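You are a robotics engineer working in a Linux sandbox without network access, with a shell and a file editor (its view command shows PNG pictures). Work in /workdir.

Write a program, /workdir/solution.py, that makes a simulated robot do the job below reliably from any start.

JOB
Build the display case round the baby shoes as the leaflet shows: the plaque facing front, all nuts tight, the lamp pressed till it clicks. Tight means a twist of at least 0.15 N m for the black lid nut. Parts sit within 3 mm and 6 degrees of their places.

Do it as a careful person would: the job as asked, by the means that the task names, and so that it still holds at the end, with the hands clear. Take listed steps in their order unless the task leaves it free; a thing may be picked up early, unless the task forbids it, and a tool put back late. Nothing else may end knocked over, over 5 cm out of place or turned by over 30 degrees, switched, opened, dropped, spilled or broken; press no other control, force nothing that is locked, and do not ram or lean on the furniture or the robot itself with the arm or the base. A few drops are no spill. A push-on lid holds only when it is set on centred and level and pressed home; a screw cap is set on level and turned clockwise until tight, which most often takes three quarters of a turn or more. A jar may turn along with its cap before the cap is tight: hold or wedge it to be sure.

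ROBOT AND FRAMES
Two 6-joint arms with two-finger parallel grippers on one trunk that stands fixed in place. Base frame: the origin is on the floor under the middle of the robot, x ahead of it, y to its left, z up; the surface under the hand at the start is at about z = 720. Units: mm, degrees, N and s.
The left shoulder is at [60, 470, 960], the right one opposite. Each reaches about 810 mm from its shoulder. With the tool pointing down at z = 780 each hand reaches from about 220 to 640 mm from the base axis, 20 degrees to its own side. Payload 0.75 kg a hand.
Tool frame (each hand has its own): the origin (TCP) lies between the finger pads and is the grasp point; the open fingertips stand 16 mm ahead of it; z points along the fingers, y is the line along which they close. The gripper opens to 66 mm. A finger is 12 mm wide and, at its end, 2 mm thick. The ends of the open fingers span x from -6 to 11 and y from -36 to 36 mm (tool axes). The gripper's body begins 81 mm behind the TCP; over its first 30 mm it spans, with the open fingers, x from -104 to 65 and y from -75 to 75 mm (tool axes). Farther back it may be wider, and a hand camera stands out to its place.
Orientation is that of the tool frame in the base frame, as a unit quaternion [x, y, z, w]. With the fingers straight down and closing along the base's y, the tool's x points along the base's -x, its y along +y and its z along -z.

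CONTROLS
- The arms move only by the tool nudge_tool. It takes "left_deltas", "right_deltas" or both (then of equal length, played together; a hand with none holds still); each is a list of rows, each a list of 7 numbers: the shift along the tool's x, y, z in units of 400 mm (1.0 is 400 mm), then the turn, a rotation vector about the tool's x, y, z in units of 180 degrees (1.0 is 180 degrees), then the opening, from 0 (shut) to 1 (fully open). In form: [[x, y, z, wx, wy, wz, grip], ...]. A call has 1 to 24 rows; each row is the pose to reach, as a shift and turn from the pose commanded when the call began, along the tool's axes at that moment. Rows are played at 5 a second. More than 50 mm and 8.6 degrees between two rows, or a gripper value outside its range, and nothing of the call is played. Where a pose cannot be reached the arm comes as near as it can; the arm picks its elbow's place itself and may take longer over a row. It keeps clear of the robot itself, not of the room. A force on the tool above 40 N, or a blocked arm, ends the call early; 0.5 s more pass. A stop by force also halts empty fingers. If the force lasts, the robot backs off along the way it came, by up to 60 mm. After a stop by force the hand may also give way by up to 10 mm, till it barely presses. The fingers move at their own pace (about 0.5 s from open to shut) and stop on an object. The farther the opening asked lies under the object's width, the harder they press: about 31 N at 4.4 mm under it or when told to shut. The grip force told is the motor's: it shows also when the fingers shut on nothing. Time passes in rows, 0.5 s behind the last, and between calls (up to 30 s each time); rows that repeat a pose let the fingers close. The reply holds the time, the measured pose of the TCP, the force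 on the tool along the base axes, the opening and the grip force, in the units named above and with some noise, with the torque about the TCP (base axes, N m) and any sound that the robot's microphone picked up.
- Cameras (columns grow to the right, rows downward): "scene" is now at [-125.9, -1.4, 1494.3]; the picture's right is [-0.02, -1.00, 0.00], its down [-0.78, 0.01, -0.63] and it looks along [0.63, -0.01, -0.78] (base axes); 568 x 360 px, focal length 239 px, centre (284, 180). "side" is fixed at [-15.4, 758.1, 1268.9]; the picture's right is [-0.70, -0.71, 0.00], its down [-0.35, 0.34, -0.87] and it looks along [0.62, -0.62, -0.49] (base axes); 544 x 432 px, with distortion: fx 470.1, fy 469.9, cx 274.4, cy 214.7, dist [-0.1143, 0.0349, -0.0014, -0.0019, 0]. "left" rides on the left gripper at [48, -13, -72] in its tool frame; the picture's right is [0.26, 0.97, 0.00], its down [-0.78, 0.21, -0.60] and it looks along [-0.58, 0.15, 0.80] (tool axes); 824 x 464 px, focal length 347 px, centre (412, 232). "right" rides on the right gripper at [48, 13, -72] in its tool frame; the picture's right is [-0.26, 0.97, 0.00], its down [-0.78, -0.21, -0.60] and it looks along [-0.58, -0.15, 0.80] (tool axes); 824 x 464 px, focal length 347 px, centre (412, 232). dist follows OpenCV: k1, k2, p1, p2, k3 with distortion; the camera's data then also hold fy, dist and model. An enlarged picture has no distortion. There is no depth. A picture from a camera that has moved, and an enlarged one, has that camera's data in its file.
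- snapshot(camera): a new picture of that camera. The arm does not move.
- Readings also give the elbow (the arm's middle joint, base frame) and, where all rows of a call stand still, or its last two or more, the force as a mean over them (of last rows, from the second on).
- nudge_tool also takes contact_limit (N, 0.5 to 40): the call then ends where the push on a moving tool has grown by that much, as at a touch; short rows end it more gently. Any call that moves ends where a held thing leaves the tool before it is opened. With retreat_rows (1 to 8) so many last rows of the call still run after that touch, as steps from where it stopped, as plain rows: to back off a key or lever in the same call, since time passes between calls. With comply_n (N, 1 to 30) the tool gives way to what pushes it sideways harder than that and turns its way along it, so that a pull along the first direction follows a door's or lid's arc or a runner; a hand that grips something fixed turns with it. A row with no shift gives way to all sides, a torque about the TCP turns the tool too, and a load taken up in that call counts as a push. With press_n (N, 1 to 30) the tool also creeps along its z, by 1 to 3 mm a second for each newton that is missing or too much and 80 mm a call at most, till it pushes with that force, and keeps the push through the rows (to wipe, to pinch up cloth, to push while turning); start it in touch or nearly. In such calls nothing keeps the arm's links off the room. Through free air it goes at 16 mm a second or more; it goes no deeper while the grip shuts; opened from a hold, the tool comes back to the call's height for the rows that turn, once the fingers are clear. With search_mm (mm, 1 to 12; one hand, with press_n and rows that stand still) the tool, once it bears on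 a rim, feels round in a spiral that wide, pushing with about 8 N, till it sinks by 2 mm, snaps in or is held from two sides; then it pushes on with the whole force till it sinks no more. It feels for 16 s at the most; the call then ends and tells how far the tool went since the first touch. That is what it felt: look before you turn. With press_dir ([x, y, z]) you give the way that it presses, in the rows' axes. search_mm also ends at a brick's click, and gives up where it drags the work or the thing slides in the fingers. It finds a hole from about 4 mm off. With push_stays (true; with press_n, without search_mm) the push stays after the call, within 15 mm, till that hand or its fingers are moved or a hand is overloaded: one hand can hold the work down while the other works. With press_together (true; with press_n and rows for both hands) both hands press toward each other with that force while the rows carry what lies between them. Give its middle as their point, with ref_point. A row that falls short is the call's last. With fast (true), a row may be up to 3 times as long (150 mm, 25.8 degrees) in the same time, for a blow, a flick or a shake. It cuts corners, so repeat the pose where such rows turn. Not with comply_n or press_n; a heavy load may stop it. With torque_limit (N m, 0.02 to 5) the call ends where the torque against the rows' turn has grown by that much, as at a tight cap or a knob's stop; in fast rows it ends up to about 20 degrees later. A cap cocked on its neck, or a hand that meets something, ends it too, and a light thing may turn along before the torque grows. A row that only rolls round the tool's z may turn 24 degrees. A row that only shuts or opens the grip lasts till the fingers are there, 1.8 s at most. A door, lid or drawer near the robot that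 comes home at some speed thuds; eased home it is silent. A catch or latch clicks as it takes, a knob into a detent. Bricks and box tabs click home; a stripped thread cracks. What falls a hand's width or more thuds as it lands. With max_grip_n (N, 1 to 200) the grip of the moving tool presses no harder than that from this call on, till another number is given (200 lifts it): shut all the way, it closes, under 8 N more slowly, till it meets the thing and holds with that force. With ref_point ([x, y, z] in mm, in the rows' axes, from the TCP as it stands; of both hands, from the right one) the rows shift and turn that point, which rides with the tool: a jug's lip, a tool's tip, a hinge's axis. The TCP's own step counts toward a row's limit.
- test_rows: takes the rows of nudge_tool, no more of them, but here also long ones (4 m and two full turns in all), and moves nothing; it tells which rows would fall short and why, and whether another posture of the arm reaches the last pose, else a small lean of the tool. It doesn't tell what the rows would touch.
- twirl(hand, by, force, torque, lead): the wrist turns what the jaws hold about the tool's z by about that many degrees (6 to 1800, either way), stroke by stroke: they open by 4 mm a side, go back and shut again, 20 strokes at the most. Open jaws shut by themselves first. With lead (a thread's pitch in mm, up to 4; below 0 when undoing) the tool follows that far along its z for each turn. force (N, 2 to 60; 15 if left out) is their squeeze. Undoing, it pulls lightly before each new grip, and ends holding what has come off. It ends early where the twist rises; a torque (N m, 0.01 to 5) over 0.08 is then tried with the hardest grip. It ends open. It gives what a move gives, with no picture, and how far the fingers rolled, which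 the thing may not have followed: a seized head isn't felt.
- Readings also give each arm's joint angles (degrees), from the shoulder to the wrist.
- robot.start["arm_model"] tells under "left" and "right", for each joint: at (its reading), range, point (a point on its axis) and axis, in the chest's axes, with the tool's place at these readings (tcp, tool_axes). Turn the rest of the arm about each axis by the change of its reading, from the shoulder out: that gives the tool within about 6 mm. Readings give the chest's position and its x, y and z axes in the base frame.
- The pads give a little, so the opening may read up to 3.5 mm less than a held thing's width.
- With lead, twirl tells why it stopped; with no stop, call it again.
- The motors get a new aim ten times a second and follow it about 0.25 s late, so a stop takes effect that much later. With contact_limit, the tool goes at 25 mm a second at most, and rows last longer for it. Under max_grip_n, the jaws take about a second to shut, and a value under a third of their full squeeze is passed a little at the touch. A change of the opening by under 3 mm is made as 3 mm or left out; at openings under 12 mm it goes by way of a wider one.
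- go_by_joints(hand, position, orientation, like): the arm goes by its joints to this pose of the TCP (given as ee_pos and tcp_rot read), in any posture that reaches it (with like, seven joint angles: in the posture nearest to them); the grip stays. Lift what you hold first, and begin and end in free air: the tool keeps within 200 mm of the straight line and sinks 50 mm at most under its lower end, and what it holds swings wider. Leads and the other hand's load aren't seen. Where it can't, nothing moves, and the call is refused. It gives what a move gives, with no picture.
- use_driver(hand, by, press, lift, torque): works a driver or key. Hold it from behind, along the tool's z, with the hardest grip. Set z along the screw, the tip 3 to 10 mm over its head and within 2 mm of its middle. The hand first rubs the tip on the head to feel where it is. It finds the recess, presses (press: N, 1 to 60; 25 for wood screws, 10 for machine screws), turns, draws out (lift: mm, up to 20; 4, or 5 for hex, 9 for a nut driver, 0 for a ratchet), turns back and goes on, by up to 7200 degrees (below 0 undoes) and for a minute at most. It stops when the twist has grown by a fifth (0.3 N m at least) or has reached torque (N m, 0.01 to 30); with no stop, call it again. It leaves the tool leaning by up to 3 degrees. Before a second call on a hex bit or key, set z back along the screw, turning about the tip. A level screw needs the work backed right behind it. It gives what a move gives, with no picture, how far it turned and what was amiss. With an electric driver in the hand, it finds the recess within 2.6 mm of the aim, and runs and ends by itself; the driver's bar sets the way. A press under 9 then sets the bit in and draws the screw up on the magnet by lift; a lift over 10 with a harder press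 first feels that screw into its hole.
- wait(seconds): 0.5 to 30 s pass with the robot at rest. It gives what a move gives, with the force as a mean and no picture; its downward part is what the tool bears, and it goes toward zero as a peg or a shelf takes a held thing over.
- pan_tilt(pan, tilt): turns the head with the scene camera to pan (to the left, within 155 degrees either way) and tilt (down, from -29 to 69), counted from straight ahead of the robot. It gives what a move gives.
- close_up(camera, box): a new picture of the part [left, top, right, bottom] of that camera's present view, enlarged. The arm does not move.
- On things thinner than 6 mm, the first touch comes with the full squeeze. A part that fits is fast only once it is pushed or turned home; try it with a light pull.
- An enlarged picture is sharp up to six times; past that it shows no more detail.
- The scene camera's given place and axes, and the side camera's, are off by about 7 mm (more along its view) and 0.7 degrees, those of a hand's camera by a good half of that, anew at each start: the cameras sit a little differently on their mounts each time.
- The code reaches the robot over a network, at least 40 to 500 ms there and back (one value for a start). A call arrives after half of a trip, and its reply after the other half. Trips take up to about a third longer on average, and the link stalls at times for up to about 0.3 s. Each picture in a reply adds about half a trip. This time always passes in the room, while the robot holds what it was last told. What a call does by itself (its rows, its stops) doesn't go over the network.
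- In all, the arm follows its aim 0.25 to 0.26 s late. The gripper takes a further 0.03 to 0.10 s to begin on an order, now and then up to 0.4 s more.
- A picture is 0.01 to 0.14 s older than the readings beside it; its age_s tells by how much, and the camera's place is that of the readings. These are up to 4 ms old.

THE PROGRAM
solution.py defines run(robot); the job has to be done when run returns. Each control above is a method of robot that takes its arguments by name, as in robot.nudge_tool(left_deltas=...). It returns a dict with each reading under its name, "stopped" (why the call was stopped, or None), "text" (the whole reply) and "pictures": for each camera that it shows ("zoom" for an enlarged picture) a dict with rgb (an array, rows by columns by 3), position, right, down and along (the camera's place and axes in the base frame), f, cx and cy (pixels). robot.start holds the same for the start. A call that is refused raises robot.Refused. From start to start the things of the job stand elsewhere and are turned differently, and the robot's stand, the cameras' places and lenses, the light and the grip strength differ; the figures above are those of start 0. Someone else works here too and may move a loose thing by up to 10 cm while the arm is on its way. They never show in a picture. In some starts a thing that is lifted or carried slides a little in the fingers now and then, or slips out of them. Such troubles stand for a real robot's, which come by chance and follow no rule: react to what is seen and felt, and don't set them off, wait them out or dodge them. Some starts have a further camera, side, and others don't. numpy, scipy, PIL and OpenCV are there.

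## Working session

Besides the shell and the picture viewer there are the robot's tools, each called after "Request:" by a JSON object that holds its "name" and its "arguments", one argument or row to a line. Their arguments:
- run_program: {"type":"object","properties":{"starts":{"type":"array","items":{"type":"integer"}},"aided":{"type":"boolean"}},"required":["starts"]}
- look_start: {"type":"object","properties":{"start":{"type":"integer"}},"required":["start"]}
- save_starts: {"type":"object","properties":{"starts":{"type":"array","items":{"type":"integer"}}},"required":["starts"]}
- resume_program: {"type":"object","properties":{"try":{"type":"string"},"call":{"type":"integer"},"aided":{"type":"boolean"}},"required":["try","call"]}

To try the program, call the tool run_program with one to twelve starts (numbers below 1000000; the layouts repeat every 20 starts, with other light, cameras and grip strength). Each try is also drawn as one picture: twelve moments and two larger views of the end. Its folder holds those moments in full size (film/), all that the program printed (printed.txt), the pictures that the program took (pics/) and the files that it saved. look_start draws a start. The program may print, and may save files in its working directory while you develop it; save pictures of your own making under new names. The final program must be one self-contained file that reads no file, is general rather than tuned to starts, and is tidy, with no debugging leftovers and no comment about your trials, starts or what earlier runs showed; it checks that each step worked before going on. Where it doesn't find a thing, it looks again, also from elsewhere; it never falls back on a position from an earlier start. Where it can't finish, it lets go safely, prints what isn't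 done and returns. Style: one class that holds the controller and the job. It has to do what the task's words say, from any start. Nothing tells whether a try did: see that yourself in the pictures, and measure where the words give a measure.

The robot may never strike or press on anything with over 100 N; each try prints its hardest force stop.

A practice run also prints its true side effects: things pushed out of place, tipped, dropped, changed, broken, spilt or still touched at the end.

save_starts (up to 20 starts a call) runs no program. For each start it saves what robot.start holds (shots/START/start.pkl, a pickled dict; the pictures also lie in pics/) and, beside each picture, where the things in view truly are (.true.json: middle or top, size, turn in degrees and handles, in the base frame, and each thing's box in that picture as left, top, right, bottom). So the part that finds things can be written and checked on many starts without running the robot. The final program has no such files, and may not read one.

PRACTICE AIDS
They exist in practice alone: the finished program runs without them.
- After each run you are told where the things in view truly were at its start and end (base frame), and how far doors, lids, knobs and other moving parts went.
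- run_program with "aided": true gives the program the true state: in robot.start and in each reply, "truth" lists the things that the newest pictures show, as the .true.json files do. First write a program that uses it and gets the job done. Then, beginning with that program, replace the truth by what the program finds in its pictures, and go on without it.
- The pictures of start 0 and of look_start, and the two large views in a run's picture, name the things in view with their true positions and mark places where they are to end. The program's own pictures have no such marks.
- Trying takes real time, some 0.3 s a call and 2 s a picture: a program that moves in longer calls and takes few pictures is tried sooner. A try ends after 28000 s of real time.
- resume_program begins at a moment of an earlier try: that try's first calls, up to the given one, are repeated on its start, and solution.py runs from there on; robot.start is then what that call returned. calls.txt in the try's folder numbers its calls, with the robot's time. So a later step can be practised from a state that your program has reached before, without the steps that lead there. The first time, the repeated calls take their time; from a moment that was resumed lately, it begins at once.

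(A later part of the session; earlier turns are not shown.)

```bash
cd /workdir && cat src/b_edges.py
```

```text
# ---------------------------------------------------------------- edge models

# How a thing's colour differs from its surroundings; ANY where that is not known.
ANY, BRIGHT, DARK = np.zeros(3), np.ones(3) / 3 ** 0.5, -np.ones(3) / 3 ** 0.5
REDDISH, YELLOWISH, GREENISH = np.array([[1.2, -1.2, 0.0], [0.8, 0.4, -1.2], [-1.1, 0.2, -0.1]])
# An edge shows wherever one of its faces does, only on the outline, always, or as the outline of tinted glass.
SHARP, SMOOTH, ALWAYS, TINTED = range(4)
# What a clear pane makes of the colour behind it, and the axes (light, red, green) in which such steps are compared.
GLASS_PASSES, GLASS_ADDS = np.array([0.72, 0.79, 0.79]), 22.0
HUES = np.array([[1, 1, 1], [2, -1, -1], [0, 1, -1]]).T / [27, 5.6, 3.5]


def edges(starts, ends, face_a, face_b, tone=ANY, kind=SHARP, crease=BRIGHT, weight=1.0):
    """Rows of: start, end, the two faces' normals, outline tone, tone of face a against b, kind, weight."""
    columns = [np.broadcast_to(np.asarray(c, float), (len(starts), 3))
               for c in (starts, ends, face_a, face_b, tone, crease)]
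    return np.hstack(columns + [np.tile([kind, weight], (len(starts), 1))])


def rectangle(length, width, x=0.0, y=0.0):
    return np.array([[1, 1], [-1, 1], [-1, -1], [1, -1]]) * [length / 2, width / 2] + [x, y]


def circle(radius, x=0.0, y=0.0, sides=24):
    angles = np.arange(sides) * 2 * np.pi / sides
    return np.c_[np.cos(angles), np.sin(angles)] * radius + [x, y]


def loop(outline, z):
    """The corners of an anticlockwise outline, the corners after them, and the sides' outward normals."""
    corners = np.c_[outline, np.full(len(outline), float(z))]
    following = np.roll(corners, -1, 0)
    return corners, following, unit(np.cross(following - corners, Z))


def prism(outline, low, high, tone=ANY, kind=SHARP, weight=1.0, crease=BRIGHT):
    top, top_next, normals = loop(outline, high)
    foot, foot_next, _ = loop(outline, low)
    upright = SMOOTH if len(outline) > 16 else kind
    return np.vstack([edges(top, top_next, Z, normals, tone, kind, crease, weight),
                      edges(foot, foot_next, -Z, normals, tone, kind, ANY, weight),
                      edges(foot, top, normals, np.roll(normals, 1, 0), tone, upright, ANY, weight)])


def rim(outline, z, tone=ANY, weight=1.0):
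    """The upper edge of a hole or recess."""
    corners, following, normals = loop(outline, z)
    return edges(corners, following, Z, -normals, tone, weight=weight)


def border(points, facing, tone, weight=1.0):
    """A line on a surface that faces that way; what lies to the line's left has the tone."""
    points = np.asarray(points, float)
    outward = unit(np.cross(np.diff(points, axis=0), facing))
    return edges(points[:-1], points[1:], facing, unit(facing + 0.01 * outward), tone, SHARP, tone, weight)


def patch(outline, z, tone, weight=1.0):
    """The border of a level patch of colour."""
    corners = loop(outline, z)[0]
    return border(np.vstack([corners, corners[:1]]), Z, tone, weight)


def rounded(points, tone):
    """The outline of a smooth body that is stretched over the points."""
    hull = ConvexHull(points)
    pairs = [(face, other, [k for k in corners if k in hull.simplices[other]])
             for face, corners in enumerate(hull.simplices) for other in hull.neighbors[face] if face < other]
    faces, others, ends = (np.array(column) for column in zip(*pairs))
    return edges(points[ends[:, 0]], points[ends[:, 1]], hull.equations[faces, :3], hull.equations[others, :3], tone, SMOOTH)


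def project(view, points):
    """Pixels of points given in the camera's frame."""
    return points[..., :2] / np.maximum(points[..., 2:], 1.0) * view.f + view.centre


def visible_samples(view, model, pose, solids, spacing, whole=False):
    """Points along the model's visible edges; its pose and the solids are given in the camera's frame.

    With whole, those outside the picture are kept too.
    """
    eye = inverse(pose)[:3, 3]
    middle = (model[:, :3] + model[:, 3:6]) / 2
    front_a = np.sum(unit(eye - middle) * model[:, 6:9], 1) > 0
    front_b = np.sum(unit(eye - middle) * model[:, 9:12], 1) > 0
    kind = model[:, 18]
    shown = (kind == ALWAYS) | (front_a != front_b) | (front_a & (kind == SHARP))
    model, crease = model[shown], (front_a & front_b)[shown]
    ends = apply(pose, model[:, :6].reshape(-1, 2, 3))
    length = np.linalg.norm(np.diff(project(view, ends), axis=1)[:, 0], axis=1)
    length = np.where(ends[..., 2].min(1) < 10, 800, np.minimum(length, 3000))
    counts = np.maximum(np.round(length / spacing), length > spacing / 4).astype(int)
    index = np.repeat(np.arange(len(model)), counts)
    along = (np.arange(len(index)) - np.repeat(np.cumsum(counts) - counts, counts) + 0.5) / counts[index]
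    rows, crease = model[index], crease[index, None]
    direction = unit(rows[:, 3:6] - rows[:, :3])
    points = rows[:, :3] + (rows[:, 3:6] - rows[:, :3]) * along[:, None]
    seen = apply(pose, points)
    pixels = project(view, seen)
    tangents = unit(project(view, apply(pose, points + 0.1 * direction)) - pixels)
    normals = tangents[:, ::-1] * [-1, 1]
    within_a = np.cross(direction, rows[:, 6:9])
    within_a *= -np.sign(np.sum(within_a * rows[:, 9:12], 1, keepdims=True))
    inward = np.where(crease & within_a.any(1, keepdims=True), within_a, -unit(rows[:, 6:9] + rows[:, 9:12]))
    normals *= np.sign(np.sum((project(view, apply(pose, points + 0.1 * inward)) - pixels) * normals, 1, keepdims=True))
    height, width = view.image.shape[:2]
    keep = (seen[:, 2] > 10) & (whole | np.all((pixels > 3) & (pixels < [width - 4, height - 4]), 1))
    keep[keep] = ~hidden(seen[keep], solids)
    share = np.minimum(length[index] / counts[index] / spacing, 1.0)
    return Record(points=points[keep], pixels=pixels[keep], normals=normals[keep], tinted=rows[keep, 18] == TINTED,
                  tones=np.where(crease, rows[:, 15:18], rows[:, 12:15])[keep], weights=(rows[:, 19] * share)[keep],
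                  span=np.minimum(length[index] / counts[index], spacing)[keep])


def tint_steps(profile, slope, width):
    """The profiles' slopes towards the colour that glass would give them, and how well the whole step suits glass."""
    ahead, behind = (profile[:, np.clip(np.arange(profile.shape[1]) + side * width, 0, profile.shape[1] - 1)] for side in (1, -1))
    expected, found = (behind * (GLASS_PASSES - 1) + GLASS_ADDS) @ HUES, (ahead - behind) @ HUES
    return 7 * np.sum(slope @ HUES * unit(expected), 2), np.exp(-np.sum((found - 0.9 * expected) ** 2, 2) / 5)


def edge_candidates(view, samples, reach, faint, keep=4):
    """For each sample the offsets along its normal of the nearby picture edges, and their worth (0 to 1)."""
    stride, blur = 1.0 if reach > 12 else 0.5, max(1.0 if samples.tinted.any() else 0.7, reach / 25)
    offsets = np.arange(-reach - 2, reach + 2.01, stride)
    tangents = samples.normals[:, ::-1] * [-1, 1] * samples.span[:, None]
    profile, alongs = 0.0, np.linspace(-0.4, 0.4, 9 if samples.tinted.any() else 5)
    for along in alongs:
        grid = (samples.pixels + along * tangents)[:, None] + samples.normals[:, None] * offsets[None, :, None]
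        profile = profile + cv2.remap(view.image, grid.astype(np.float32), None, cv2.INTER_LINEAR,
                                      borderMode=cv2.BORDER_REPLICATE).astype(np.float32) / len(alongs)
    profile = cv2.GaussianBlur(profile, (0, 1), blur / stride)
    slope = np.gradient(profile, stride, axis=1)
    signed = np.einsum('ijk,ik->ij', slope, samples.tones)
    strength, suits = np.where(samples.tones.any(1)[:, None], signed, np.linalg.norm(slope, axis=2)), np.ones(signed.shape)
    strength[samples.tinted], suits[samples.tinted] = tint_steps(profile[samples.tinted], slope[samples.tinted], round(2 * blur / stride))
    before, here, after = strength[:, :-2], strength[:, 1:-1], strength[:, 2:]
    peaks = np.where((here > before) & (here >= after), np.maximum(here, 0), 0) * suits[:, 1:-1]
    best = np.argsort(-peaks, 1)[:, :keep]
    before, here, after, peaks = (np.take_along_axis(a, best, 1) for a in (before, here, after, peaks))
    refined = np.clip(0.5 * (before - after) / np.minimum(before - 2 * here + after, -1e-6), -0.5, 0.5)
    worth = peaks ** 2 / (peaks ** 2 + faint ** 2)
    return offsets[1:-1][best] + refined * stride, worth * np.sqrt(peaks / np.maximum(peaks[:, :1], 1e-6))


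def fit_edges(view, model, start, doubt, solids, faint, tries=1500):
    """Lays an edge model onto a picture. start is its expected pose in the camera's frame, doubt that pose's covariance.

    Returns the step from start, its covariance, and how much of the model's visible edges lies on edges of the picture.
    """
    root, random = np.linalg.cholesky(doubt), np.random.default_rng(0)
    x, spread = np.zeros(6), np.eye(6)
    fit = Record(step=np.zeros(6), doubt=doubt, pose=start, match=0.0, support=0.0, shown=0.0)
    size = np.ptp(model[:, :3], axis=0).max() * view.f / max(np.linalg.norm(start[:3, 3]), 100)
    for _ in range(6):
        samples = visible_samples(view, model, fit.pose, solids, np.clip(size / 14, 4, 12))
        if len(samples.points) < 4:
            break
        seen, weights = apply(fit.pose, samples.points), samples.weights
        across = np.c_[samples.normals, -np.sum(samples.normals * seen[:, :2], 1) / seen[:, 2]] * view.f / seen[:, 2:]
        across = across @ fit.pose[:3, :3]
        slopes = np.c_[across @ fit.pose[:3, :3].T @ start[:3, :3], np.cross(samples.points, across) * DEG] @ root
        sigma = np.sqrt(np.percentile(np.sum(slopes @ spread * slopes, 1), 75))
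        reach = float(np.clip(np.ceil(2.5 * sigma), 4, 90))
        offsets, worth = edge_candidates(view, samples, reach, faint, 4 if reach < 20 else 8)

        def agreement(steps, width, some=slice(None)):
            gaps = ((steps @ slopes[some].T)[..., None] - offsets[some]).astype(np.float32)
            return worth[some] * np.exp(gaps ** 2 * np.float32(-0.5 / width ** 2))

        def merit(steps, width, some=slice(None)):
            near = agreement(steps, width, some).max(-1)
            return near @ weights[some] * (weights.sum() / weights[some].sum()) - 0.5 * np.sum((x + steps) ** 2, -1)

        def settle(step, width, last):
            while True:
                for _ in range(3):
                    near = agreement(step, width)
                    near = near / (near.sum(1, keepdims=True) + 0.15) * weights[:, None] / width ** 2
                    information = slopes.T * near.sum(1) @ slopes + np.eye(6)
                    step = np.linalg.solve(information, slopes.T @ np.sum(near * offsets, 1) - x)
                if width <= last:
                    return step, information
                width = max(last, width * 0.6)

        last, seeds = max(0.7, reach / 20), np.zeros((1, 6))
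        if reach > 5:
            draws = random.multivariate_normal(np.zeros(6), spread, tries)
            some = random.permutation(len(slopes))[:100]
            seeds = np.vstack([seeds, draws[np.argsort(-merit(draws, reach / 7, some))[:6]]])
        step, information = max((settle(seed, max(reach / 6, 1.2), last) for seed in seeds), key=lambda s: merit(s[0], last * 1.3))
        x, left = x + step, np.linalg.inv(information)
        support = agreement(step, 1.0).max(1) @ weights
        fit = Record(step=root @ x, doubt=root @ left @ root.T, pose=nudged(start, root @ x), surprise=x @ x,
                     match=support / weights.sum(), support=support, shown=weights.sum())
        if reach <= 5 and np.percentile(np.abs(slopes @ step), 90) < 1.0:
            break
        spread = spread / 12 + left if reach > 14 else left
    return fit
```

```bash
cd /workdir && cat src/f_filter.py
```

```text
# ---------------------------------------------------------------- the robot at work

class DisplayCase:
    """The controller and the job."""

    def __init__(self, robot):
        self.robot = robot
        self.nodes, self.doubt = [], np.zeros((0, 0))
        self.things, self.lost, self.stands, self.mirages = [], [], [], []
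        self.base = self.mat = self.head = self.area = self.intent = None
        self.clicks = 0
        self.arms = [self.new_arm('left', 1), self.new_arm('right', -1)]
        self.steps = leaflet_steps()

    def new_arm(self, name, side):
        arm = Record(name=name, side=side, shoulder=np.array([60.0, 470.0 * side, 960.0]), seats=[], joints=None, held=None,
                     command=None, in_step=False, opening=OPEN, trim=np.zeros((2, 6)), parked=False, watched=[], shunned=[])
        for link, errors in zip([frame(arm.shoulder)] + LINKS[1:], SEAT_ERRORS):
            arm.seats.append(self.admit(node(arm.seats[-1] if arm.seats else None, link), errors))
        arm.tool = self.admit(node(arm.seats[-1], shift()), POSTURE_ERROR)
        arm.grip = self.admit(node(arm.tool, frame(PAD)), np.zeros(6))
        self.take_readings(arm, self.robot.start)
        view = as_view(self.robot.start['pictures'][name])
        mount = inverse(forward(arm.shoulder, arm.joints)) @ view.pose
        arm.camera = self.admit(node(arm.tool, mount, name=name, lens=view), [3, 3, 4, 0.4, 0.4, 0.4])
        return arm

    # ------------------------------------------------------------ the filter

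    def admit(self, item, errors):
        """Takes a node into the filter, or starts it anew, with these standard errors."""
        if item.slot is None:
            item.slot = slice(len(self.doubt), len(self.doubt) + 6)
            self.nodes.append(item)
            self.doubt = np.pad(self.doubt, (0, 6))
        self.doubt[item.slot] = self.doubt[:, item.slot] = 0
        self.loosen(item, errors)
        return item

    def loosen(self, item, errors):
        self.doubt[item.slot, item.slot] += np.diag(np.square(errors))

    def slopes(self, camera, thing):
        """How the thing's pose, as the camera sees it, follows the errors of all nodes."""
        slopes, to_thing = np.zeros((6, len(self.doubt))), inverse(where(thing))
        for sign, end in ((1, thing), (-1, camera)):
            for item, pose in chain(end):
                if item.slot is not None:
                    slopes[:, item.slot] += sign * carried_over(to_thing @ pose)
        return slopes

    def sight(self, view, thing, model=None):
        """Fits a thing to a picture, starting from what the filter expects."""
        sort, to_camera = thing.kind, inverse(where(view.camera))
        start, slopes = to_camera @ where(thing), self.slopes(view.camera, thing)
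        ray = inverse(start)[:3, 3]
        edge_on = model is None and sort.pane and abs(unit(ray)[1]) < 0.3
        model = sort.profile if edge_on else sort.model if model is None else model
        roughness = 0.35 / np.ptp(model[:, :3], axis=0).max()
        blind = np.array([edge_on, False, edge_on, False, edge_on, sort.period == 0])
        slopes[blind] = 0
        prior = slopes @ self.doubt @ slopes.T + np.diag(np.where(blind, 1.0, [0.15] * 3 + [roughness / DEG] * 3)) ** 2
        prior[:3, :3] += np.outer(ray, ray) * roughness ** 2
        solids = np.vstack([self.obstacles(thing, opaque=True)]
                           + [self.arm_solids(arm, arm.camera is not view.camera) for arm in self.arms if thing.parent is not arm.tool])
        fit = fit_edges(view, model, start, prior, apply(to_camera, solids), sort.faint)
        fit.slopes, fit.prior, fit.good = slopes, prior, fit.match > (0.5 if edge_on else sort.good) and fit.support > 8
        return fit

    def gain(self, fit):
        return self.doubt @ fit.slopes.T @ np.linalg.inv(fit.prior)

    def believe(self, fit):
        gain = self.gain(fit)
        change = gain @ fit.step
        self.doubt += np.diag((0.03 * change) ** 2) - gain @ (fit.prior - fit.doubt) @ gain.T
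        self.doubt = (self.doubt + self.doubt.T) / 2
        for item in self.nodes:
            item.pose = nudged(item.pose, change[item.slot])

    def observe(self, view, thing, loose=None, errors=None, model=None):
        """Corrects the filter by a thing in a picture; tells whether it was there.

        The node loose may have shifted by about errors, which is believed only where it fits the picture clearly better.
        """
        fit = self.sight(view, thing, model)
        if loose is not None and fit.match < 0.8:
            before = self.doubt.copy()
            self.loosen(loose, errors)
            other = self.sight(view, thing, model)
            if other.good and other.match > fit.match + 0.12 and other.support > fit.support + 2:
                fit = other
            else:
                self.doubt = before
        if fit.good:
            self.believe(fit)
        return fit.good

    # ------------------------------------------------------------ what stands in the room

    def obstacles(self, without=None, opaque=False):
        """The solids of all things but one; with opaque only those that can hide something."""
        solids = [NOTHING]
        for thing in self.things:
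            if thing is not without and not (opaque and (thing.kind.clear or thing is self.mat)):
                solids.append(apply(where(thing), thing.kind.solids))
        if not opaque:
            solids += self.stands + [TABLE_TOP, TRUNK, apply(where(self.base), LEAFLET)]
        return np.vstack(solids)

    def arm_solids(self, arm, whole):
        solids = apply(where(arm.tool), hand_solids(arm.gap, -arm.side))
        forearm = apply(where(arm.seats[2]), block((70, 70, FOREARM + 60), low=-30))
        return np.vstack([solids, forearm]) if whole else solids[:4]

    def snapshot(self, camera, box=None):
        reply = self.robot.snapshot(camera=camera.name) if box is None else self.robot.close_up(camera=camera.name, box=box)
        view = as_view(reply['pictures'][camera.name if box is None else 'zoom'])
        view.camera = camera
        return view

    def close_up(self, camera, *things):
        """A camera's enlarged picture of these things."""
        corners = np.vstack([apply(where(thing), thing.kind.solids) for thing in things]).reshape(-1, 3)
        pixels = project(camera.lens, apply(inverse(where(camera)), corners))
        size = np.array(camera.lens.image.shape[1::-1], float)
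        tile = size * np.clip(np.max((np.ptp(pixels, axis=0) + 8) / size), 1 / 6, 1)
        corner = np.clip((pixels.min(0) + pixels.max(0) - tile) / 2, 0, size - tile)
        return self.snapshot(camera, np.r_[corner, corner + tile].tolist())

    def turn_head(self, pan):
        self.robot.pan_tilt(pan=pan, tilt=52)
        head = node(None, shift(), name='scene')
        head.lens = self.snapshot(head)
        head.pose = head.lens.pose
        self.head = self.admit(head, [7, 7, 10, 0.7, 0.7, 0.7])

    def overview(self):
        """A fine picture of the whole table from the head, with the arms out of the way."""
        for arm in self.arms:
            self.park(arm)
        whole = self.snapshot(self.head)
        size = np.array(whole.image.shape[1::-1], float)
        tile = size * whole.f / 1000
        corners = np.clip(pixels_of(whole, [[215, 640, TABLE], [215, -640, TABLE], [720, 0, TABLE + 90]]), 1, size - 1)
        low, high = corners.min(0), corners.max(0)
        starts = [np.linspace(low[k], high[k] - tile[k], int(np.ceil((high[k] - low[k]) / tile[k]))) for k in (0, 1)]
        view = mosaic(whole, [self.snapshot(self.head, np.r_[corner, corner + tile].tolist()) for corner in itertools.product(*starts)])
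        view.camera = self.head
        return view

    def placed(self, sort=None):
        return [spot for step in self.steps for spot in step if spot.thing is not None and (sort is None or spot.kind is sort)]

    def see_case(self, view):
        """Corrects the filter by the base and its posts; the head, which sees all of it, tells whether it has been pushed."""
        filled = {tuple(spot.seats[0, :2, 3]) for spot in self.placed()}
        model = np.vstack(BASE.body + [rows for middle, rows in BASE.hollows.items() if middle not in filled])
        if view.camera is self.head:
            return self.observe(view, self.base, self.base, [4, 4, 0, 0, 0, 2], model)
        return any([self.observe(view, self.base, model=model)] + [self.observe(view, spot.thing) for spot in self.placed(POST)])

    def check(self, view, things):
        """Corrects the filter by a picture; tells for each thing whether it was there."""
        self.see_case(view)
        holders = {id(arm.held): arm for arm in self.arms}
        return np.array([self.observe(view, thing, holders[id(thing)].grip, [3.5, 0, 3.5, 0, 7, 0]) if id(thing) in holders
                         else self.observe(view, thing, thing if thing.parent is None else None, [4, 4, 2.5, 2, 2, 6])
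                         for thing in things], bool)

    def look(self, arm, *things):
        return self.check(self.snapshot(arm.camera), things)

    def study(self, arm, *things):
        """Looks at things on or over the base with the watching hand, the head and the working hand."""
        seen = [self.check(self.close_up(other.camera, *other.watched), things) for other in self.arms if other.watched]
        return np.any(seen + [self.check(self.close_up(self.head, self.base, *things), things), self.look(arm, *things)], 0)

    def picture_of(self, points, sides):
        """A picture of these points from the hand that can see them best from one of these sides, or None."""
        stand = self.vantage(self.arms, points, sides)
        if stand is None:
            return None
        self.make_way(stand.arm)
        stand.arm.opening = OPEN
        self.travel(stand.arm, stand.pose)
        return self.snapshot(stand.arm.camera)

    def still_there(self, thing):
        """Looks for a thing on the base once more, from elsewhere."""
        at = where(thing)
        view = self.picture_of(apply(at, thing.kind.solids[0]), [Z + at[:3, 1], Z - at[:3, 1]])
        return view is not None and self.check(view, [thing])[0]

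    # ------------------------------------------------------------ finding things

    def standing(self):
        solids = [apply(where(thing), thing.kind.solids) for thing in self.things if thing is not self.mat]
        return np.vstack(solids + [apply(where(self.base), LEAFLET)])

    def has_room(self, thing):
        """Whether a thing could stand there beside those that are known."""
        return clearance(apply(where(thing), thing.kind.solids), self.standing()) > -1

    def stances(self, sort, pose, eye):
        """How a thing may truly stand that looks from the eye as if it stood upright on the mat at this pose."""
        half = sort.height / 2
        middle, mat = pose[:3, 3] + half * Z, where(self.mat)

        def at_height(height, turn):
            return frame(eye + (middle - eye) * (height - eye[2]) / (middle[2] - eye[2]), turn[:3, :3]) @ shift(z=-half)

        spot = apply(inverse(mat), middle)[:2]
        margins = MAT_SIZE / 2 - np.abs(spot)
        levels = [level for level, possible in ((MAT_HEIGHT, margins.min() > -8), (0, margins.min() < -4)) if possible]
        poses = [at_height(TABLE + level + sort.raised + half, pose @ spin(Z, turn))
                 for level in levels for turn in (range(0, 180, 12) if sort is LID else [0])]
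        stances = [(pose, [5, 5, 0.4, 0.3, 0.3, 4]) for pose in poses]
        if sort.tumbles and -sort.width - 6 < margins.min() < 10:
            rim_axis = np.cross(Z, mat[:3, margins.argmin()]) * np.sign(spot[margins.argmin()])
            for lean, upright in itertools.product((20, 38), (pose, mat)):
                height = TABLE + sort.width / 2 * np.sin(lean * DEG) + half * np.cos(lean * DEG)
                stances.append((at_height(height, spin(rim_axis, lean) @ upright), [4, 4, 2, 7, 7, 7]))
        return stances

    def candidates(self, view, sort, area, count):
        """Lists of poses, each with its errors, at which things of a kind may stand; the likelier lists come first."""
        period = {'lid': 0, 'plaque': 180}.get(sort.name, sort.period)
        stride = min(15.0, 2.4 * sort.grain / np.ptp(sort.mark[:, :2], axis=0).max() / DEG)
        base = where(self.base)
        square, every = (np.arange(0, max(period, 1), step) + yaw_of(base) for step in (90, stride))
        for yaws in [every] if len(every) < 8 else [square, every]:
            poses = likely_poses(view, sort.mark, sort.grain, area, TABLE + MAT_HEIGHT + sort.raised, yaws, count, self.standing())
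            yield [stance for pose in poses for stance in self.stances(sort, pose, view.pose[:3, 3])]
        top = np.array([np.maximum(area[0], base[:2, 3] - [80, 115]), np.minimum(area[1], base[:2, 3] + [80, 115])])
        if sort.tumbles and np.all(top[1] - top[0] > 20):
            poses = likely_poses(view, sort.mark, sort.grain, top, base[2, 3] + ROOF * len(self.placed(LID)), every, count)
            yield [(pose, [5, 5, 1, 0.3, 0.3, 4]) for pose in poses]

    def find(self, view, sort, area):
        """Looks in a picture for the lost things of a kind."""
        missing = [thing for thing in self.lost if thing.kind is sort]
        mirages = [point for name, point in self.mirages if name == sort.name and view.camera is self.head]
        view.pose = where(view.camera)

        def fitted(pose, errors):
            missing[0].pose = pose
            if self.has_room(missing[0]) and all(np.linalg.norm(pose[:3, 3] - point) > 6 for point in mirages):
                fit = self.sight(view, self.admit(missing[0], errors), sort.portrait)
                return fit if fit.match > sort.sure and fit.support > 12 else None
            return None

        for stances in self.candidates(view, sort, area, 2 * len(missing) + (4 if sort.width > 30 else 10)):
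            fits = [(fit.match, nudged(pose, self.gain(fit)[missing[0].slot] @ fit.step), errors)
                    for pose, errors in stances if (fit := fitted(pose, errors))]
            for _, pose, errors in sorted(fits, key=lambda entry: -entry[0]):
                facing_away = sort is PLAQUE and (inverse(pose) @ where(self.head))[1, 3] > 0
                if fit := fitted(pose @ spin(Z, 180 * facing_away), errors):
                    self.believe(fit)
                    thing = missing.pop(0)
                    self.lost = [other for other in self.lost if other is not thing]
                    self.things.append(thing)
                    self.stands.append(apply(where(thing), sort.stand_solids))
                    self.note('found', sort.name, self.on_base(thing)[:3, 3], view.camera.name, fit.match, fit.support)
                    if not missing:
                        return

    def find_lost(self, view, area):
        for sort, _ in KIT:
            if any(thing.kind is sort for thing in self.lost):
                self.find(view, sort, area)

    def lose(self, thing):
        """Strikes a thing from the known ones, so that it is searched for."""
        thing.parent, thing.pose = None, where(thing)
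        thing.last, thing.sought = thing.pose[:2, 3], False
        self.things = [other for other in self.things if other is not thing]
        self.lost.append(thing)

    def search(self):
        """Looks for the lost things with the head, and then with the hands, outwards from where they were last."""
        view = self.overview()
        self.see_case(view)
        self.find_lost(view, self.area)
        low, high = self.area
        points = [np.array([x, y]) for x in np.linspace(low[0] + 70, high[0] - 70, 3) for y in np.linspace(low[1] + 70, high[1] - 70, 7)]
        while self.lost and points:
            points.sort(key=lambda point: min(np.linalg.norm(point - thing.last) for thing in self.lost))
            point = points.pop(0)
            view = self.picture_of(np.c_[point + rectangle(120, 120), np.full(4, TABLE + 20)], [Z])
            if view is not None:
                self.see_case(view)
                self.find_lost(view, [np.maximum(point - 100, low), np.minimum(point + 100, high)])
        for thing in self.lost:
            thing.sought = True

    def find_base(self, view):
        self.base, fits = node(None, shift(), kind=BASE), []
        view.pose = where(view.camera)
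        for pose in likely_poses(view, BASE.model, BASE.grain, [(250, -350), (700, 350)], TABLE + MAT_HEIGHT + BASE_HEIGHT,
                                 np.arange(0, 360, 6), 3):
            self.base.pose = pose
            fits.append((self.sight(view, self.admit(self.base, [8, 8, 0.1, 0.03, 0.03, 4])), pose))
        fit, self.base.pose = max(fits, key=lambda entry: entry[0].match)
        if fit.good:
            self.believe(fit)
            self.things.append(self.base)
        else:
            self.base = None
        return fit.good

    def survey(self):
        """Finds the base, the mat and the parts that the head can see."""
        for pan in (0, 10, -10):
            self.turn_head(pan)
            view = self.overview()
            if self.find_base(view):
                break
        else:
            raise RuntimeError('the base is not in sight')
        self.mat = self.admit(node(None, where(self.base) @ shift(33.5, 0, -BASE_HEIGHT), kind=MAT), [6, 6, 0.1, 0.03, 0.03, 1])
        self.observe(view, self.mat)
        self.things.append(self.mat)
        corners = apply(where(self.mat), MAT.solids[0])[:, :2]
        self.area = np.array([np.maximum(corners.min(0) - [45, 110], [195, -680]), corners.max(0) + [40, 110]])
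        for sort, count in KIT:
            for _ in range(count):
                self.lose(node(None, shift(self.area[0, 0]), kind=sort))
        self.find_lost(view, self.area)
```

```bash
cd /workdir && cat src/g_motion.py src/h_plan.py
```

```text
    # ------------------------------------------------------------ moving an arm

    def take_readings(self, arm, reply):
        read = frame(reply[arm.name + '_ee_pos'], Rotation.from_quat(reply[arm.name + '_tcp_rot']).as_matrix())
        joints = backward(arm.shoulder, read)
        if arm.joints is not None:
            kept = np.exp(-np.linalg.norm(joints - arm.joints) / 40)
            arm.tool.pose = nudged(shift(), kept * step_between(shift(), arm.tool.pose))
            self.doubt[arm.tool.slot] *= kept
            self.doubt[:, arm.tool.slot] *= kept
            self.loosen(arm.tool, POSTURE_ERROR * np.sqrt(1 - kept ** 2))
        arm.joints, arm.gap, arm.reply = joints, reply[arm.name + '_finger_gap'], reply
        for seat, axis, angle in zip(arm.seats, JOINT_AXES, joints):
            seat.turn = spin(axis, angle)

    def joints_for(self, arm, pose):
        """The joint readings at which the tool truly has this pose."""
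        joints = backward(arm.shoulder, pose)
        for _ in range(3):
            true = np.eye(4)
            for seat, axis, angle in zip(arm.seats, JOINT_AXES, joints):
                true = true @ seat.pose @ spin(axis, angle)
            joints = backward(arm.shoulder, forward(arm.shoulder, joints) @ inverse(true @ arm.seats[6].pose @ arm.tool.pose) @ pose)
        return joints

    def aim_for(self, arm, joints, sense, push=0.0):
        """The pose to command so that the joints, coming in this sense, rest at these angles and the tool pushes down (N)."""
        trim = (arm.trim[0] * (1 - sense) + arm.trim[1] * (1 + sense)) / 2
        aim = joints - sag(joints) + sense * FRICTION_BAND - trim
        if push:
            tip = apply(where(arm.tool), PAD)
            levers = [np.cross(pose[:3, :3] @ axis, tip - pose[:3, 3])[2] for (_, pose), axis in zip(chain(arm.tool), JOINT_AXES)]
            aim -= push * np.array(levers) / 1000 / STIFFNESS
        return forward(arm.shoulder, aim)

    def send(self, arm, aims, **options):
        """Plays commanded poses as rows."""
        rows = [(step_between(arm.command, aim) / [400, 400, 400, 180, 180, 180]).tolist() + [arm.opening / OPEN] for aim in aims]
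        reply = self.robot.nudge_tool(**{arm.name + '_deltas': rows}, **options)
        self.take_readings(arm, reply)
        arm.command, arm.parked = aims[-1], False
        self.clicks += any(line.startswith('heard') and ('snap' in line or 'click' in line) for line in reply['text'].splitlines())
        reply['stopped'] = reply['stopped'] or ('out of reach' if 'out of reach' in reply['text'] else None)
        if reply['stopped']:
            arm.command, arm.in_step = self.aim_for(arm, arm.joints, np.zeros(6)), False
        if arm.held is not None and arm.gap < least_gap(arm.held.kind):
            thing, arm.held = arm.held, None
            self.lose(thing)
            raise RuntimeError(f'the {thing.kind.name} slipped out of the fingers')
        return reply

    def follow(self, arm, poses, learn=True, **options):
        """Takes the tool through true poses, one for each row; in free air it learns from how far it ends off the last."""
        aims, joints = [arm.command], arm.joints
        for pose in poses:
            joints, before = self.joints_for(arm, pose), joints
            sense = np.clip((joints - before) / 0.04, -1, 1)
            last, step = aims[-1], step_between(aims[-1], self.aim_for(arm, joints, sense))
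            pieces = int(max(np.linalg.norm(step[:3]) / 49, np.linalg.norm(step[3:]) / 8.4)) + 1
            aims += [nudged(last, step * (k + 1) / pieces) for k in range(pieces)]
        for first in range(1, len(aims), STROKE_ROWS + 1):
            reply = self.send(arm, aims[first:first + STROKE_ROWS + 1], **options)
            if reply['stopped']:
                return reply
        if learn and arm.in_step and np.abs(arm.joints - joints).max() < 2.5:
            arm.trim = np.clip(arm.trim + 0.6 * (arm.joints - joints) * np.array([3 - sense, 3 + sense]) / 4, -2, 2)
        return reply

    def line(self, start, end, pace):
        """Poses along a straight line, slower towards its end."""
        step = step_between(start, end)
        count = int(max(np.linalg.norm(step[:3]) / pace, np.linalg.norm(step[3:]) / 7)) + 2
        shares = np.minimum(np.arange(1, count + 1) / (count - 0.7), 1)
        return [nudged(start, step * share) for share in shares]

    def move(self, arm, *goals, pace=30.0, **options):
        poses = [where(arm.tool)]
        for goal in goals:
            poses += self.line(poses[-1], goal, pace)
        return self.follow(arm, poses[1:], **options)

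    def miss(self, arm, goal):
        return step_between(goal, where(arm.tool))

    def jump(self, arm, pose):
        """Goes by the joints, after which the commanded pose is known again."""
        arm.trim = np.zeros((2, 6))
        aim = self.aim_for(arm, self.joints_for(arm, pose), np.zeros(6))
        self.take_readings(arm, self.robot.go_by_joints(hand=arm.name, position=aim[:3, 3].tolist(),
                                                        orientation=Rotation.from_matrix(aim[:3, :3]).as_quat().tolist()))
        arm.command, arm.in_step = aim, True

    def set_opening(self, arm, opening, **options):
        arm.opening = float(np.clip(opening, 0, OPEN))
        return self.send(arm, [arm.command] * 2, **options)

    def load_solids(self, arm):
        """The gripper and what it holds, in the tool's frame."""
        load = NOTHING if arm.held is None else apply(arm.grip.pose @ arm.held.pose, arm.held.kind.solids)
        return np.vstack([hand_solids(max(arm.gap, arm.opening), -arm.side), load])

    def within_reach(self, arm, pose):
        """The pose, drawn towards the shoulder as far as it has to be."""
        wrist = wrist_of(pose) - where(arm.seats[0])[:3, 3]
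        share = np.sqrt(max(REACH ** 2 - wrist[2] ** 2, 0)) / np.linalg.norm(wrist[:2])
        return shift(*(wrist[:2] * min(share - 1, 0))) @ pose

    def swing(self, arm, start, end):
        """Poses along a straight line, on which the tool turns the way that its joints allow."""
        first, last = backward(arm.shoulder, start), backward(arm.shoulder, end)
        turn = last - first
        angle = max(np.linalg.norm(step_between(start, end)[3:]), abs(turn[5] - turn[0]))
        count = int(max(np.linalg.norm(end[:3, 3] - start[:3, 3]) / 36, angle / 7.5)) + 1
        return [self.within_reach(arm, frame(start[:3, 3] + (end[:3, 3] - start[:3, 3]) * share,
                                             forward(arm.shoulder, first + turn * share)[:3, :3]))
                for share in np.arange(1, count + 1) / count]

    def leaned(self, arm, poses):
        """Tool poses, leaned about the pads towards the shoulder as far as it takes to reach them, but by 10 degrees at most."""
        shoulder, pads = where(arm.seats[0])[:3, 3], poses[..., :3, 3] + poses[..., :3, :3] @ PAD
        out, up = wrist_of(poses) - shoulder, wrist_of(poses) - pads
        angles = np.clip((np.linalg.norm(out, axis=-1, keepdims=True) - REACH + 2) / 180, 0, 10 * DEG)
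        turns, leaned = Rotation.from_rotvec(unit(np.cross(out, up)) * angles).as_matrix(), poses.copy()
        leaned[..., :3, :3] = turns @ poses[..., :3, :3]
        leaned[..., :3, 3] = pads - leaned[..., :3, :3] @ PAD
        return leaned

    def travel(self, arm, goal):
        """Goes to a pose in free air, over the things on the table where they are in the way."""
        solids, obstacles = self.load_solids(arm), self.obstacles(arm.held)
        start, goal = where(arm.tool), self.within_reach(arm, goal)
        room = min(18, *(clearance(apply(pose, solids), obstacles, 25) - 1 for pose in (start, goal)))
        for rise in range(0, 220, 20):
            level = min(start[2, 3], goal[2, 3]) + rise
            ends = [self.within_reach(arm, shift(z=max(level - pose[2, 3], 0)) @ pose) for pose in (start, goal)]
            across = self.swing(arm, *ends)
            if all(clearance(apply(pose, solids), obstacles, 25) > max(room, 2) for pose in across):
                break
        poses = self.line(start, ends[0], 30) if ends[0][2, 3] > start[2, 3] + 1 else []
        if not arm.in_step:
            if poses:
                self.follow(arm, poses)
            self.jump(arm, ends[0])
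            poses = []
        arm.trim *= 0.7
        reply = self.follow(arm, poses + across + self.line(ends[1], goal, 30))
        if reply['stopped'] == 'out of reach' and np.linalg.norm(self.miss(arm, goal)[:3]) < 60:
            self.jump(arm, goal)
        elif reply['stopped']:
            raise RuntimeError(f'the {arm.name} arm was stopped on its way: {reply["stopped"]}')
        if arm.held is not None:
            self.loosen(arm.grip, [0.4, 0, 0.4, 0, 1, 0])

    def park(self, arm):
        pose = shift(300, 520 * arm.side, 1020) @ DOWN
        if self.base is None:
            self.jump(arm, pose)
        elif not arm.parked:
            self.travel(arm, pose)
        arm.parked, arm.watched = True, []

    def other(self, arm):
        return self.arms[arm is self.arms[0]]

    def make_way(self, arm):
        """Parks the other arm, so that this one can work."""
        arm.watched = []
        self.park(self.other(arm))

    # ------------------------------------------------------------ choosing hand and grasp

    def strain(self, arm, poses):
        """What speaks against these tool poses: infinite out of the arm's range, more near its end or an earlier failure."""
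        shoulder = where(arm.seats[0])[:3, 3]
        flat = poses.reshape(-1, 4, 4)
        joints, stretch = backward(shoulder, flat), np.linalg.norm(wrist_of(flat) - shoulder, axis=1)
        spare = np.minimum(joints - JOINT_RANGES[:, 0], JOINT_RANGES[:, 1] - joints).min(1)
        cost = np.clip((stretch - REACH + 30) / 30, 0, None) ** 2 * 0.6 + np.clip(1 - spare / 12, 0, None) + np.abs(joints[:, 5]) / 600
        for failed in arm.shunned:
            cost += 2.5 * ((np.linalg.norm(flat[:, :3, 3] - failed[:3, 3], axis=1) < 25)
                           & (np.sum(flat[:, :3, :3] * failed[:3, :3], (1, 2)) > 1 + 2 * np.cos(25 * DEG)))
        return np.where((stretch < REACH) & (spare > 0), cost, np.inf).reshape(poses.shape[:-2])

    def crowding(self, arm, poses, opening, obstacles, own=NOTHING):
        """What speaks against the gripper at these poses; own is a thing that only the fingers may come near.

        The arm keeps clear of the trunk by its readings, so there the pose as it would be read counts too.
        """
        hand, fingers, body = hand_solids(opening, -arm.side), np.inf, np.inf
        for pose in poses:
            solids = apply(pose, hand)
            fingers = min(fingers, clearance(solids[:4], obstacles))
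            body = min(body, clearance(solids[4:], np.vstack([obstacles, own])))
            if solids[..., 0].min() < TRUNK[..., 0].max() + 50:
                body = min(body, clearance(apply(forward(arm.shoulder, self.joints_for(arm, pose)), hand), TRUNK))
            if fingers < 0.8 or body < 4:
                return np.inf
        return max(0, 1 - fingers / 7) * 1.5 + (1 - body / 15)

    def taking(self, arm, thing):
        """The hand's ways to take a thing where it stands: the strain of each grasp, and a function for its crowding."""
        sort, obstacles, at = thing.kind, self.obstacles(thing), where(thing)
        grasps, costs = grasps_of(sort)
        picks, own = self.leaned(arm, at @ grasps) if sort.pane else at @ grasps, apply(at, sort.solids)
        leans = np.linalg.norm(picks[:, :3, 2] - (at @ grasps)[:, :3, 2], axis=1) / DEG

        @functools.cache
        def crowding(index):
            poses = [picks[index], picks[index] @ shift(z=-35)]
            return min((self.crowding(arm, poses, opening, obstacles, own) + cost, opening)
                       for opening, cost in ((min(sort.width + 20, OPEN), 0), (sort.width + 11, 0.7)))

        return costs / 2 + leans + np.maximum(self.strain(arm, picks), self.strain(arm, shift(z=25) @ picks)), crowding

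    def setting(self, arm, thing, spot):
        """The same for setting it down at a place, for each grasp and seat."""
        grasps, costs = grasps_of(thing.kind)
        sets, obstacles = (where(self.base) @ spot.seats) @ grasps[:, None], self.obstacles(thing)

        def crowding(index, seat):
            return self.crowding(arm, [sets[index, seat], sets[index, seat] @ shift(z=-30)], thing.kind.width + 6, obstacles)

        return costs[:, None] / 2 + np.maximum(self.strain(arm, sets), self.strain(arm, shift(z=spot.depth + 12) @ sets)), crowding

    def direct_plan(self, arm, thing, spot, limit):
        """The best way for one hand to bring a thing to a place, if it costs less than limit."""
        (take, at_take), (put, at_put), best = self.taking(arm, thing), self.setting(arm, thing, spot), None
        total = take[:, None] + put
        for index, seat in zip(*np.unravel_index(np.argsort(total, axis=None)[:600], total.shape)):
            if total[index, seat] >= limit:
                break
            cost = total[index, seat] + at_take(index)[0]
            cost += at_put(index, seat) if cost < limit else 0
            if cost < limit:
                limit, best = cost, Record(cost=cost, thing=thing, arm=arm, grasp=grasps_of(thing.kind)[0][index],
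                                           opening=at_take(index)[1], spot=spot, seat=spot.seats[seat], passing=None)
        return best

    def passing_plan(self, giver, taker, thing, spot, limit):
        """The best way to take a thing with one hand and pass it to the other."""
        (take, at_take), (put, at_put) = self.taking(giver, thing), self.setting(taker, thing, spot)
        grasps, width = grasps_of(thing.kind)[0], thing.kind.width
        if min(take) + put.min() + 2 >= limit:
            return None
        take = np.array([cost + at_take(index)[0] if cost < limit else np.inf for index, cost in enumerate(take)])
        for index, seat in np.argwhere(put < limit):
            put[index, seat] += at_put(index, seat)
        bodies = grasps[:, :3, 3] - 110 * grasps[:, :3, 2]
        total = np.where(np.linalg.norm(bodies[:, None] - bodies, axis=2) > 125, take[:, None] + put.min(1) + 2, np.inf)
        middle = frame(-np.mean(thing.kind.holds, 0))
        meetings = np.array([shift(x, y, 905) @ spin(Z, yaw) @ spin(Y, pitch) @ middle for x in (330, 380) for y in (-70, 0, 70)
                             for yaw in (-110, -90, -70, 70, 90, 110) for pitch in (-20, 0, 20)])
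        for first, second in zip(*np.unravel_index(np.argsort(total, axis=None)[:6000], total.shape)):
            if total[first, second] >= limit:
                break
            giving, taking = ([apply(grasps[index] @ shift(z=-back), hand_solids(min(width + 20, OPEN), -arm.side)) for back in (0, 40)]
                              for index, arm in ((first, giver), (second, taker)))
            if clearance(giving[0], np.vstack(taking)) > 12 and clearance(giving[1], taking[0]) > 12:
                strain = sum(self.strain(arm, meetings @ grasps[index] @ shift(z=-back))
                             for index, arm in ((first, giver), (second, taker)) for back in (0, 60))
                strain += np.abs(meetings[:, 2, 0])
                if np.isfinite(strain.min()):
                    passing = Record(arm=taker, grasp=grasps[second], meeting=meetings[strain.argmin()])
                    return Record(cost=total[first, second], thing=thing, arm=giver, grasp=grasps[first], opening=at_take(first)[1],
                                  spot=spot, seat=spot.seats[put[second].argmin()], passing=passing)
        return None

    def free_spots(self, thing):
        """Level places with room for a thing and the fingers: on the mat and, for a small thing, on the base or the lid."""
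        size, base, obstacles = np.ptp(thing.kind.solids, axis=(0, 1)), where(self.base), self.obstacles(thing)
        spots = [(where(self.mat) @ shift(x, y) @ spin(Z, -90), 48) for x in range(-120, 121, 24) for y in range(-384, 385, 24)]
        if thing.kind.tumbles and self.placed(LID):
            spots += [(base @ shift(x, y, ROOF), 40) for x in (-22, 22) for y in (-62, 62)]
        if thing.kind.tumbles and not self.placed(POST):
            spots += [(base @ shift(x, -104), 10) for x in (-10, 10, 30)]
        return [pose for pose, margin in spots if clearance(apply(pose, block((*size[:2] + margin, 10), low=3)), obstacles) > 0]

    def resting_place(self, sort, pose, *mouths):
        pose = inverse(where(self.base)) @ pose
        return place(sort, *pose[:3, 3], yaw_of(pose), *mouths)

    def relay_plan(self, giver, taker, thing, spot, limit):
        """The best way to set a thing down where the other hand can fetch it."""
        if self.taking(giver, thing)[0].min() + self.setting(taker, thing, spot)[0].min() + 2.5 >= limit:
            return None
        poses = sorted(self.free_spots(thing), key=lambda pose: max(np.linalg.norm(pose[:3, 3] - arm.shoulder) for arm in self.arms))
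        home, best = thing.pose, None
        for pose, yaw in itertools.product(poses[:3] + poses[4:9:2], range(0, thing.kind.period or 1, 30)):
            thing.pose = pose @ spin(Z, yaw)
            onward = self.direct_plan(taker, thing, spot, limit - 2.5)
            thing.pose = home
            if onward is not None:
                first = self.direct_plan(giver, thing, self.resting_place(thing.kind, pose @ spin(Z, yaw)), limit - 2.5 - onward.cost)
                if first is not None:
                    first.cost += 2.5 + onward.cost
                    limit, best = first.cost, first
        return best

    def plan(self, things, spot):
        """The best way to get one of these things to a place, or None."""
        best = None
        for planner, hands in ((self.direct_plan, 1), (self.relay_plan if spot.kind.tumbles else self.passing_plan, 2)):
            for thing, arms in itertools.product(things, itertools.permutations(self.arms, hands)):
                best = planner(*arms, thing, spot, 25.0 if best is None else best.cost) or best
        return best

    def turning_plan(self, spot):
        """The hand, and its grasps round a nut from first to last, for a long clockwise stroke with little tilt."""
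        at, obstacles, best = where(self.base) @ spot.seats[0], self.obstacles(spot.thing), None
        for tilt, arm in itertools.product(sorted(range(-50, 51, 5), key=abs), self.arms):
            if best is not None and best.worth > 7.5 * STROKE_ROWS - 1.5 * abs(tilt):
                break
            grasps = np.array([grasp_at((0, 0, 8.5), turn, tilt) for turn in np.arange(0, -360, -7.5)])
            poses = at @ grasps
            costs = np.maximum(self.strain(arm, poses), self.strain(arm, shift(z=20) @ poses))
            for index in np.flatnonzero(np.isfinite(costs)):
                costs[index] += self.crowding(arm, [poses[index]], NUT.width + 12, obstacles)
            rolls = backward(arm.shoulder, poses)[:, 5]
            for first in np.flatnonzero(np.isfinite(costs)):
                run = (first + np.arange(STROKE_ROWS + 1)) % len(poses)
                run = run[np.cumprod(np.isfinite(costs[run]) & (np.abs(np.diff(rolls[run], prepend=rolls[first])) < 30)) > 0]
                worth = 7.5 * (len(run) - 1) - 1.5 * abs(tilt) - 10 * costs[run].mean()
                if len(run) > 3 and (best is None or worth > best.worth):
                    best = Record(worth=worth, arm=arm, grasps=grasps[run])
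        return best

    def vantage(self, arms, points, sides, worker=None):
        """The hand and pose from which these points are best seen, as nearly as may be from one of these sides, or None.

        It keeps away from the arm worker and from the room under it.
        """
        obstacles, best, limit = self.obstacles(), None, 12.0
        busy = NOTHING if worker is None else self.arm_solids(worker, True)
        screens = np.vstack([self.obstacles(worker and worker.held, opaque=True), busy])
        busy = np.vstack([busy - depth * Z for depth in (0, 55, 110)])
        options = np.array(list(itertools.product(range(0, 360, 15), range(-15, 61, 15), (230, 290, 350))))
        for arm in arms:
            lens, ray = arm.camera.pose[:3, 3], arm.camera.pose[:3, :3] @ unit([0, -0.3, 1])
            poses = np.array([frame(points.mean(0)) @ spin(Z, yaw) @ spin(Y, -tilt) @ DOWN @ frame(-lens - distance * ray)
                              for yaw, tilt, distance in options])
            costs = self.strain(arm, poses) + options[:, 2] / 200 + 6 * (1 + np.min(poses[:, :3, :3] @ ray @ unit(sides).T, 1))
            if worker is not None:
                costs[(wrist_of(poses)[:, 1] - wrist_of(where(worker.tool))[1]) * arm.side < 80] = np.inf
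            for index in np.argsort(costs):
                if costs[index] >= limit:
                    break
                hand, eye = apply(poses[index], hand_solids(OPEN, -arm.side)), apply(poses[index], lens)
                cost = costs[index] + 4 * hidden(points - eye, screens - eye).mean()
                if cost < limit and clearance(hand, obstacles, 30) >= 30 and clearance(hand, busy, 45) >= 45:
                    limit, best = cost, Record(arm=arm, pose=poses[index])
        return best
```

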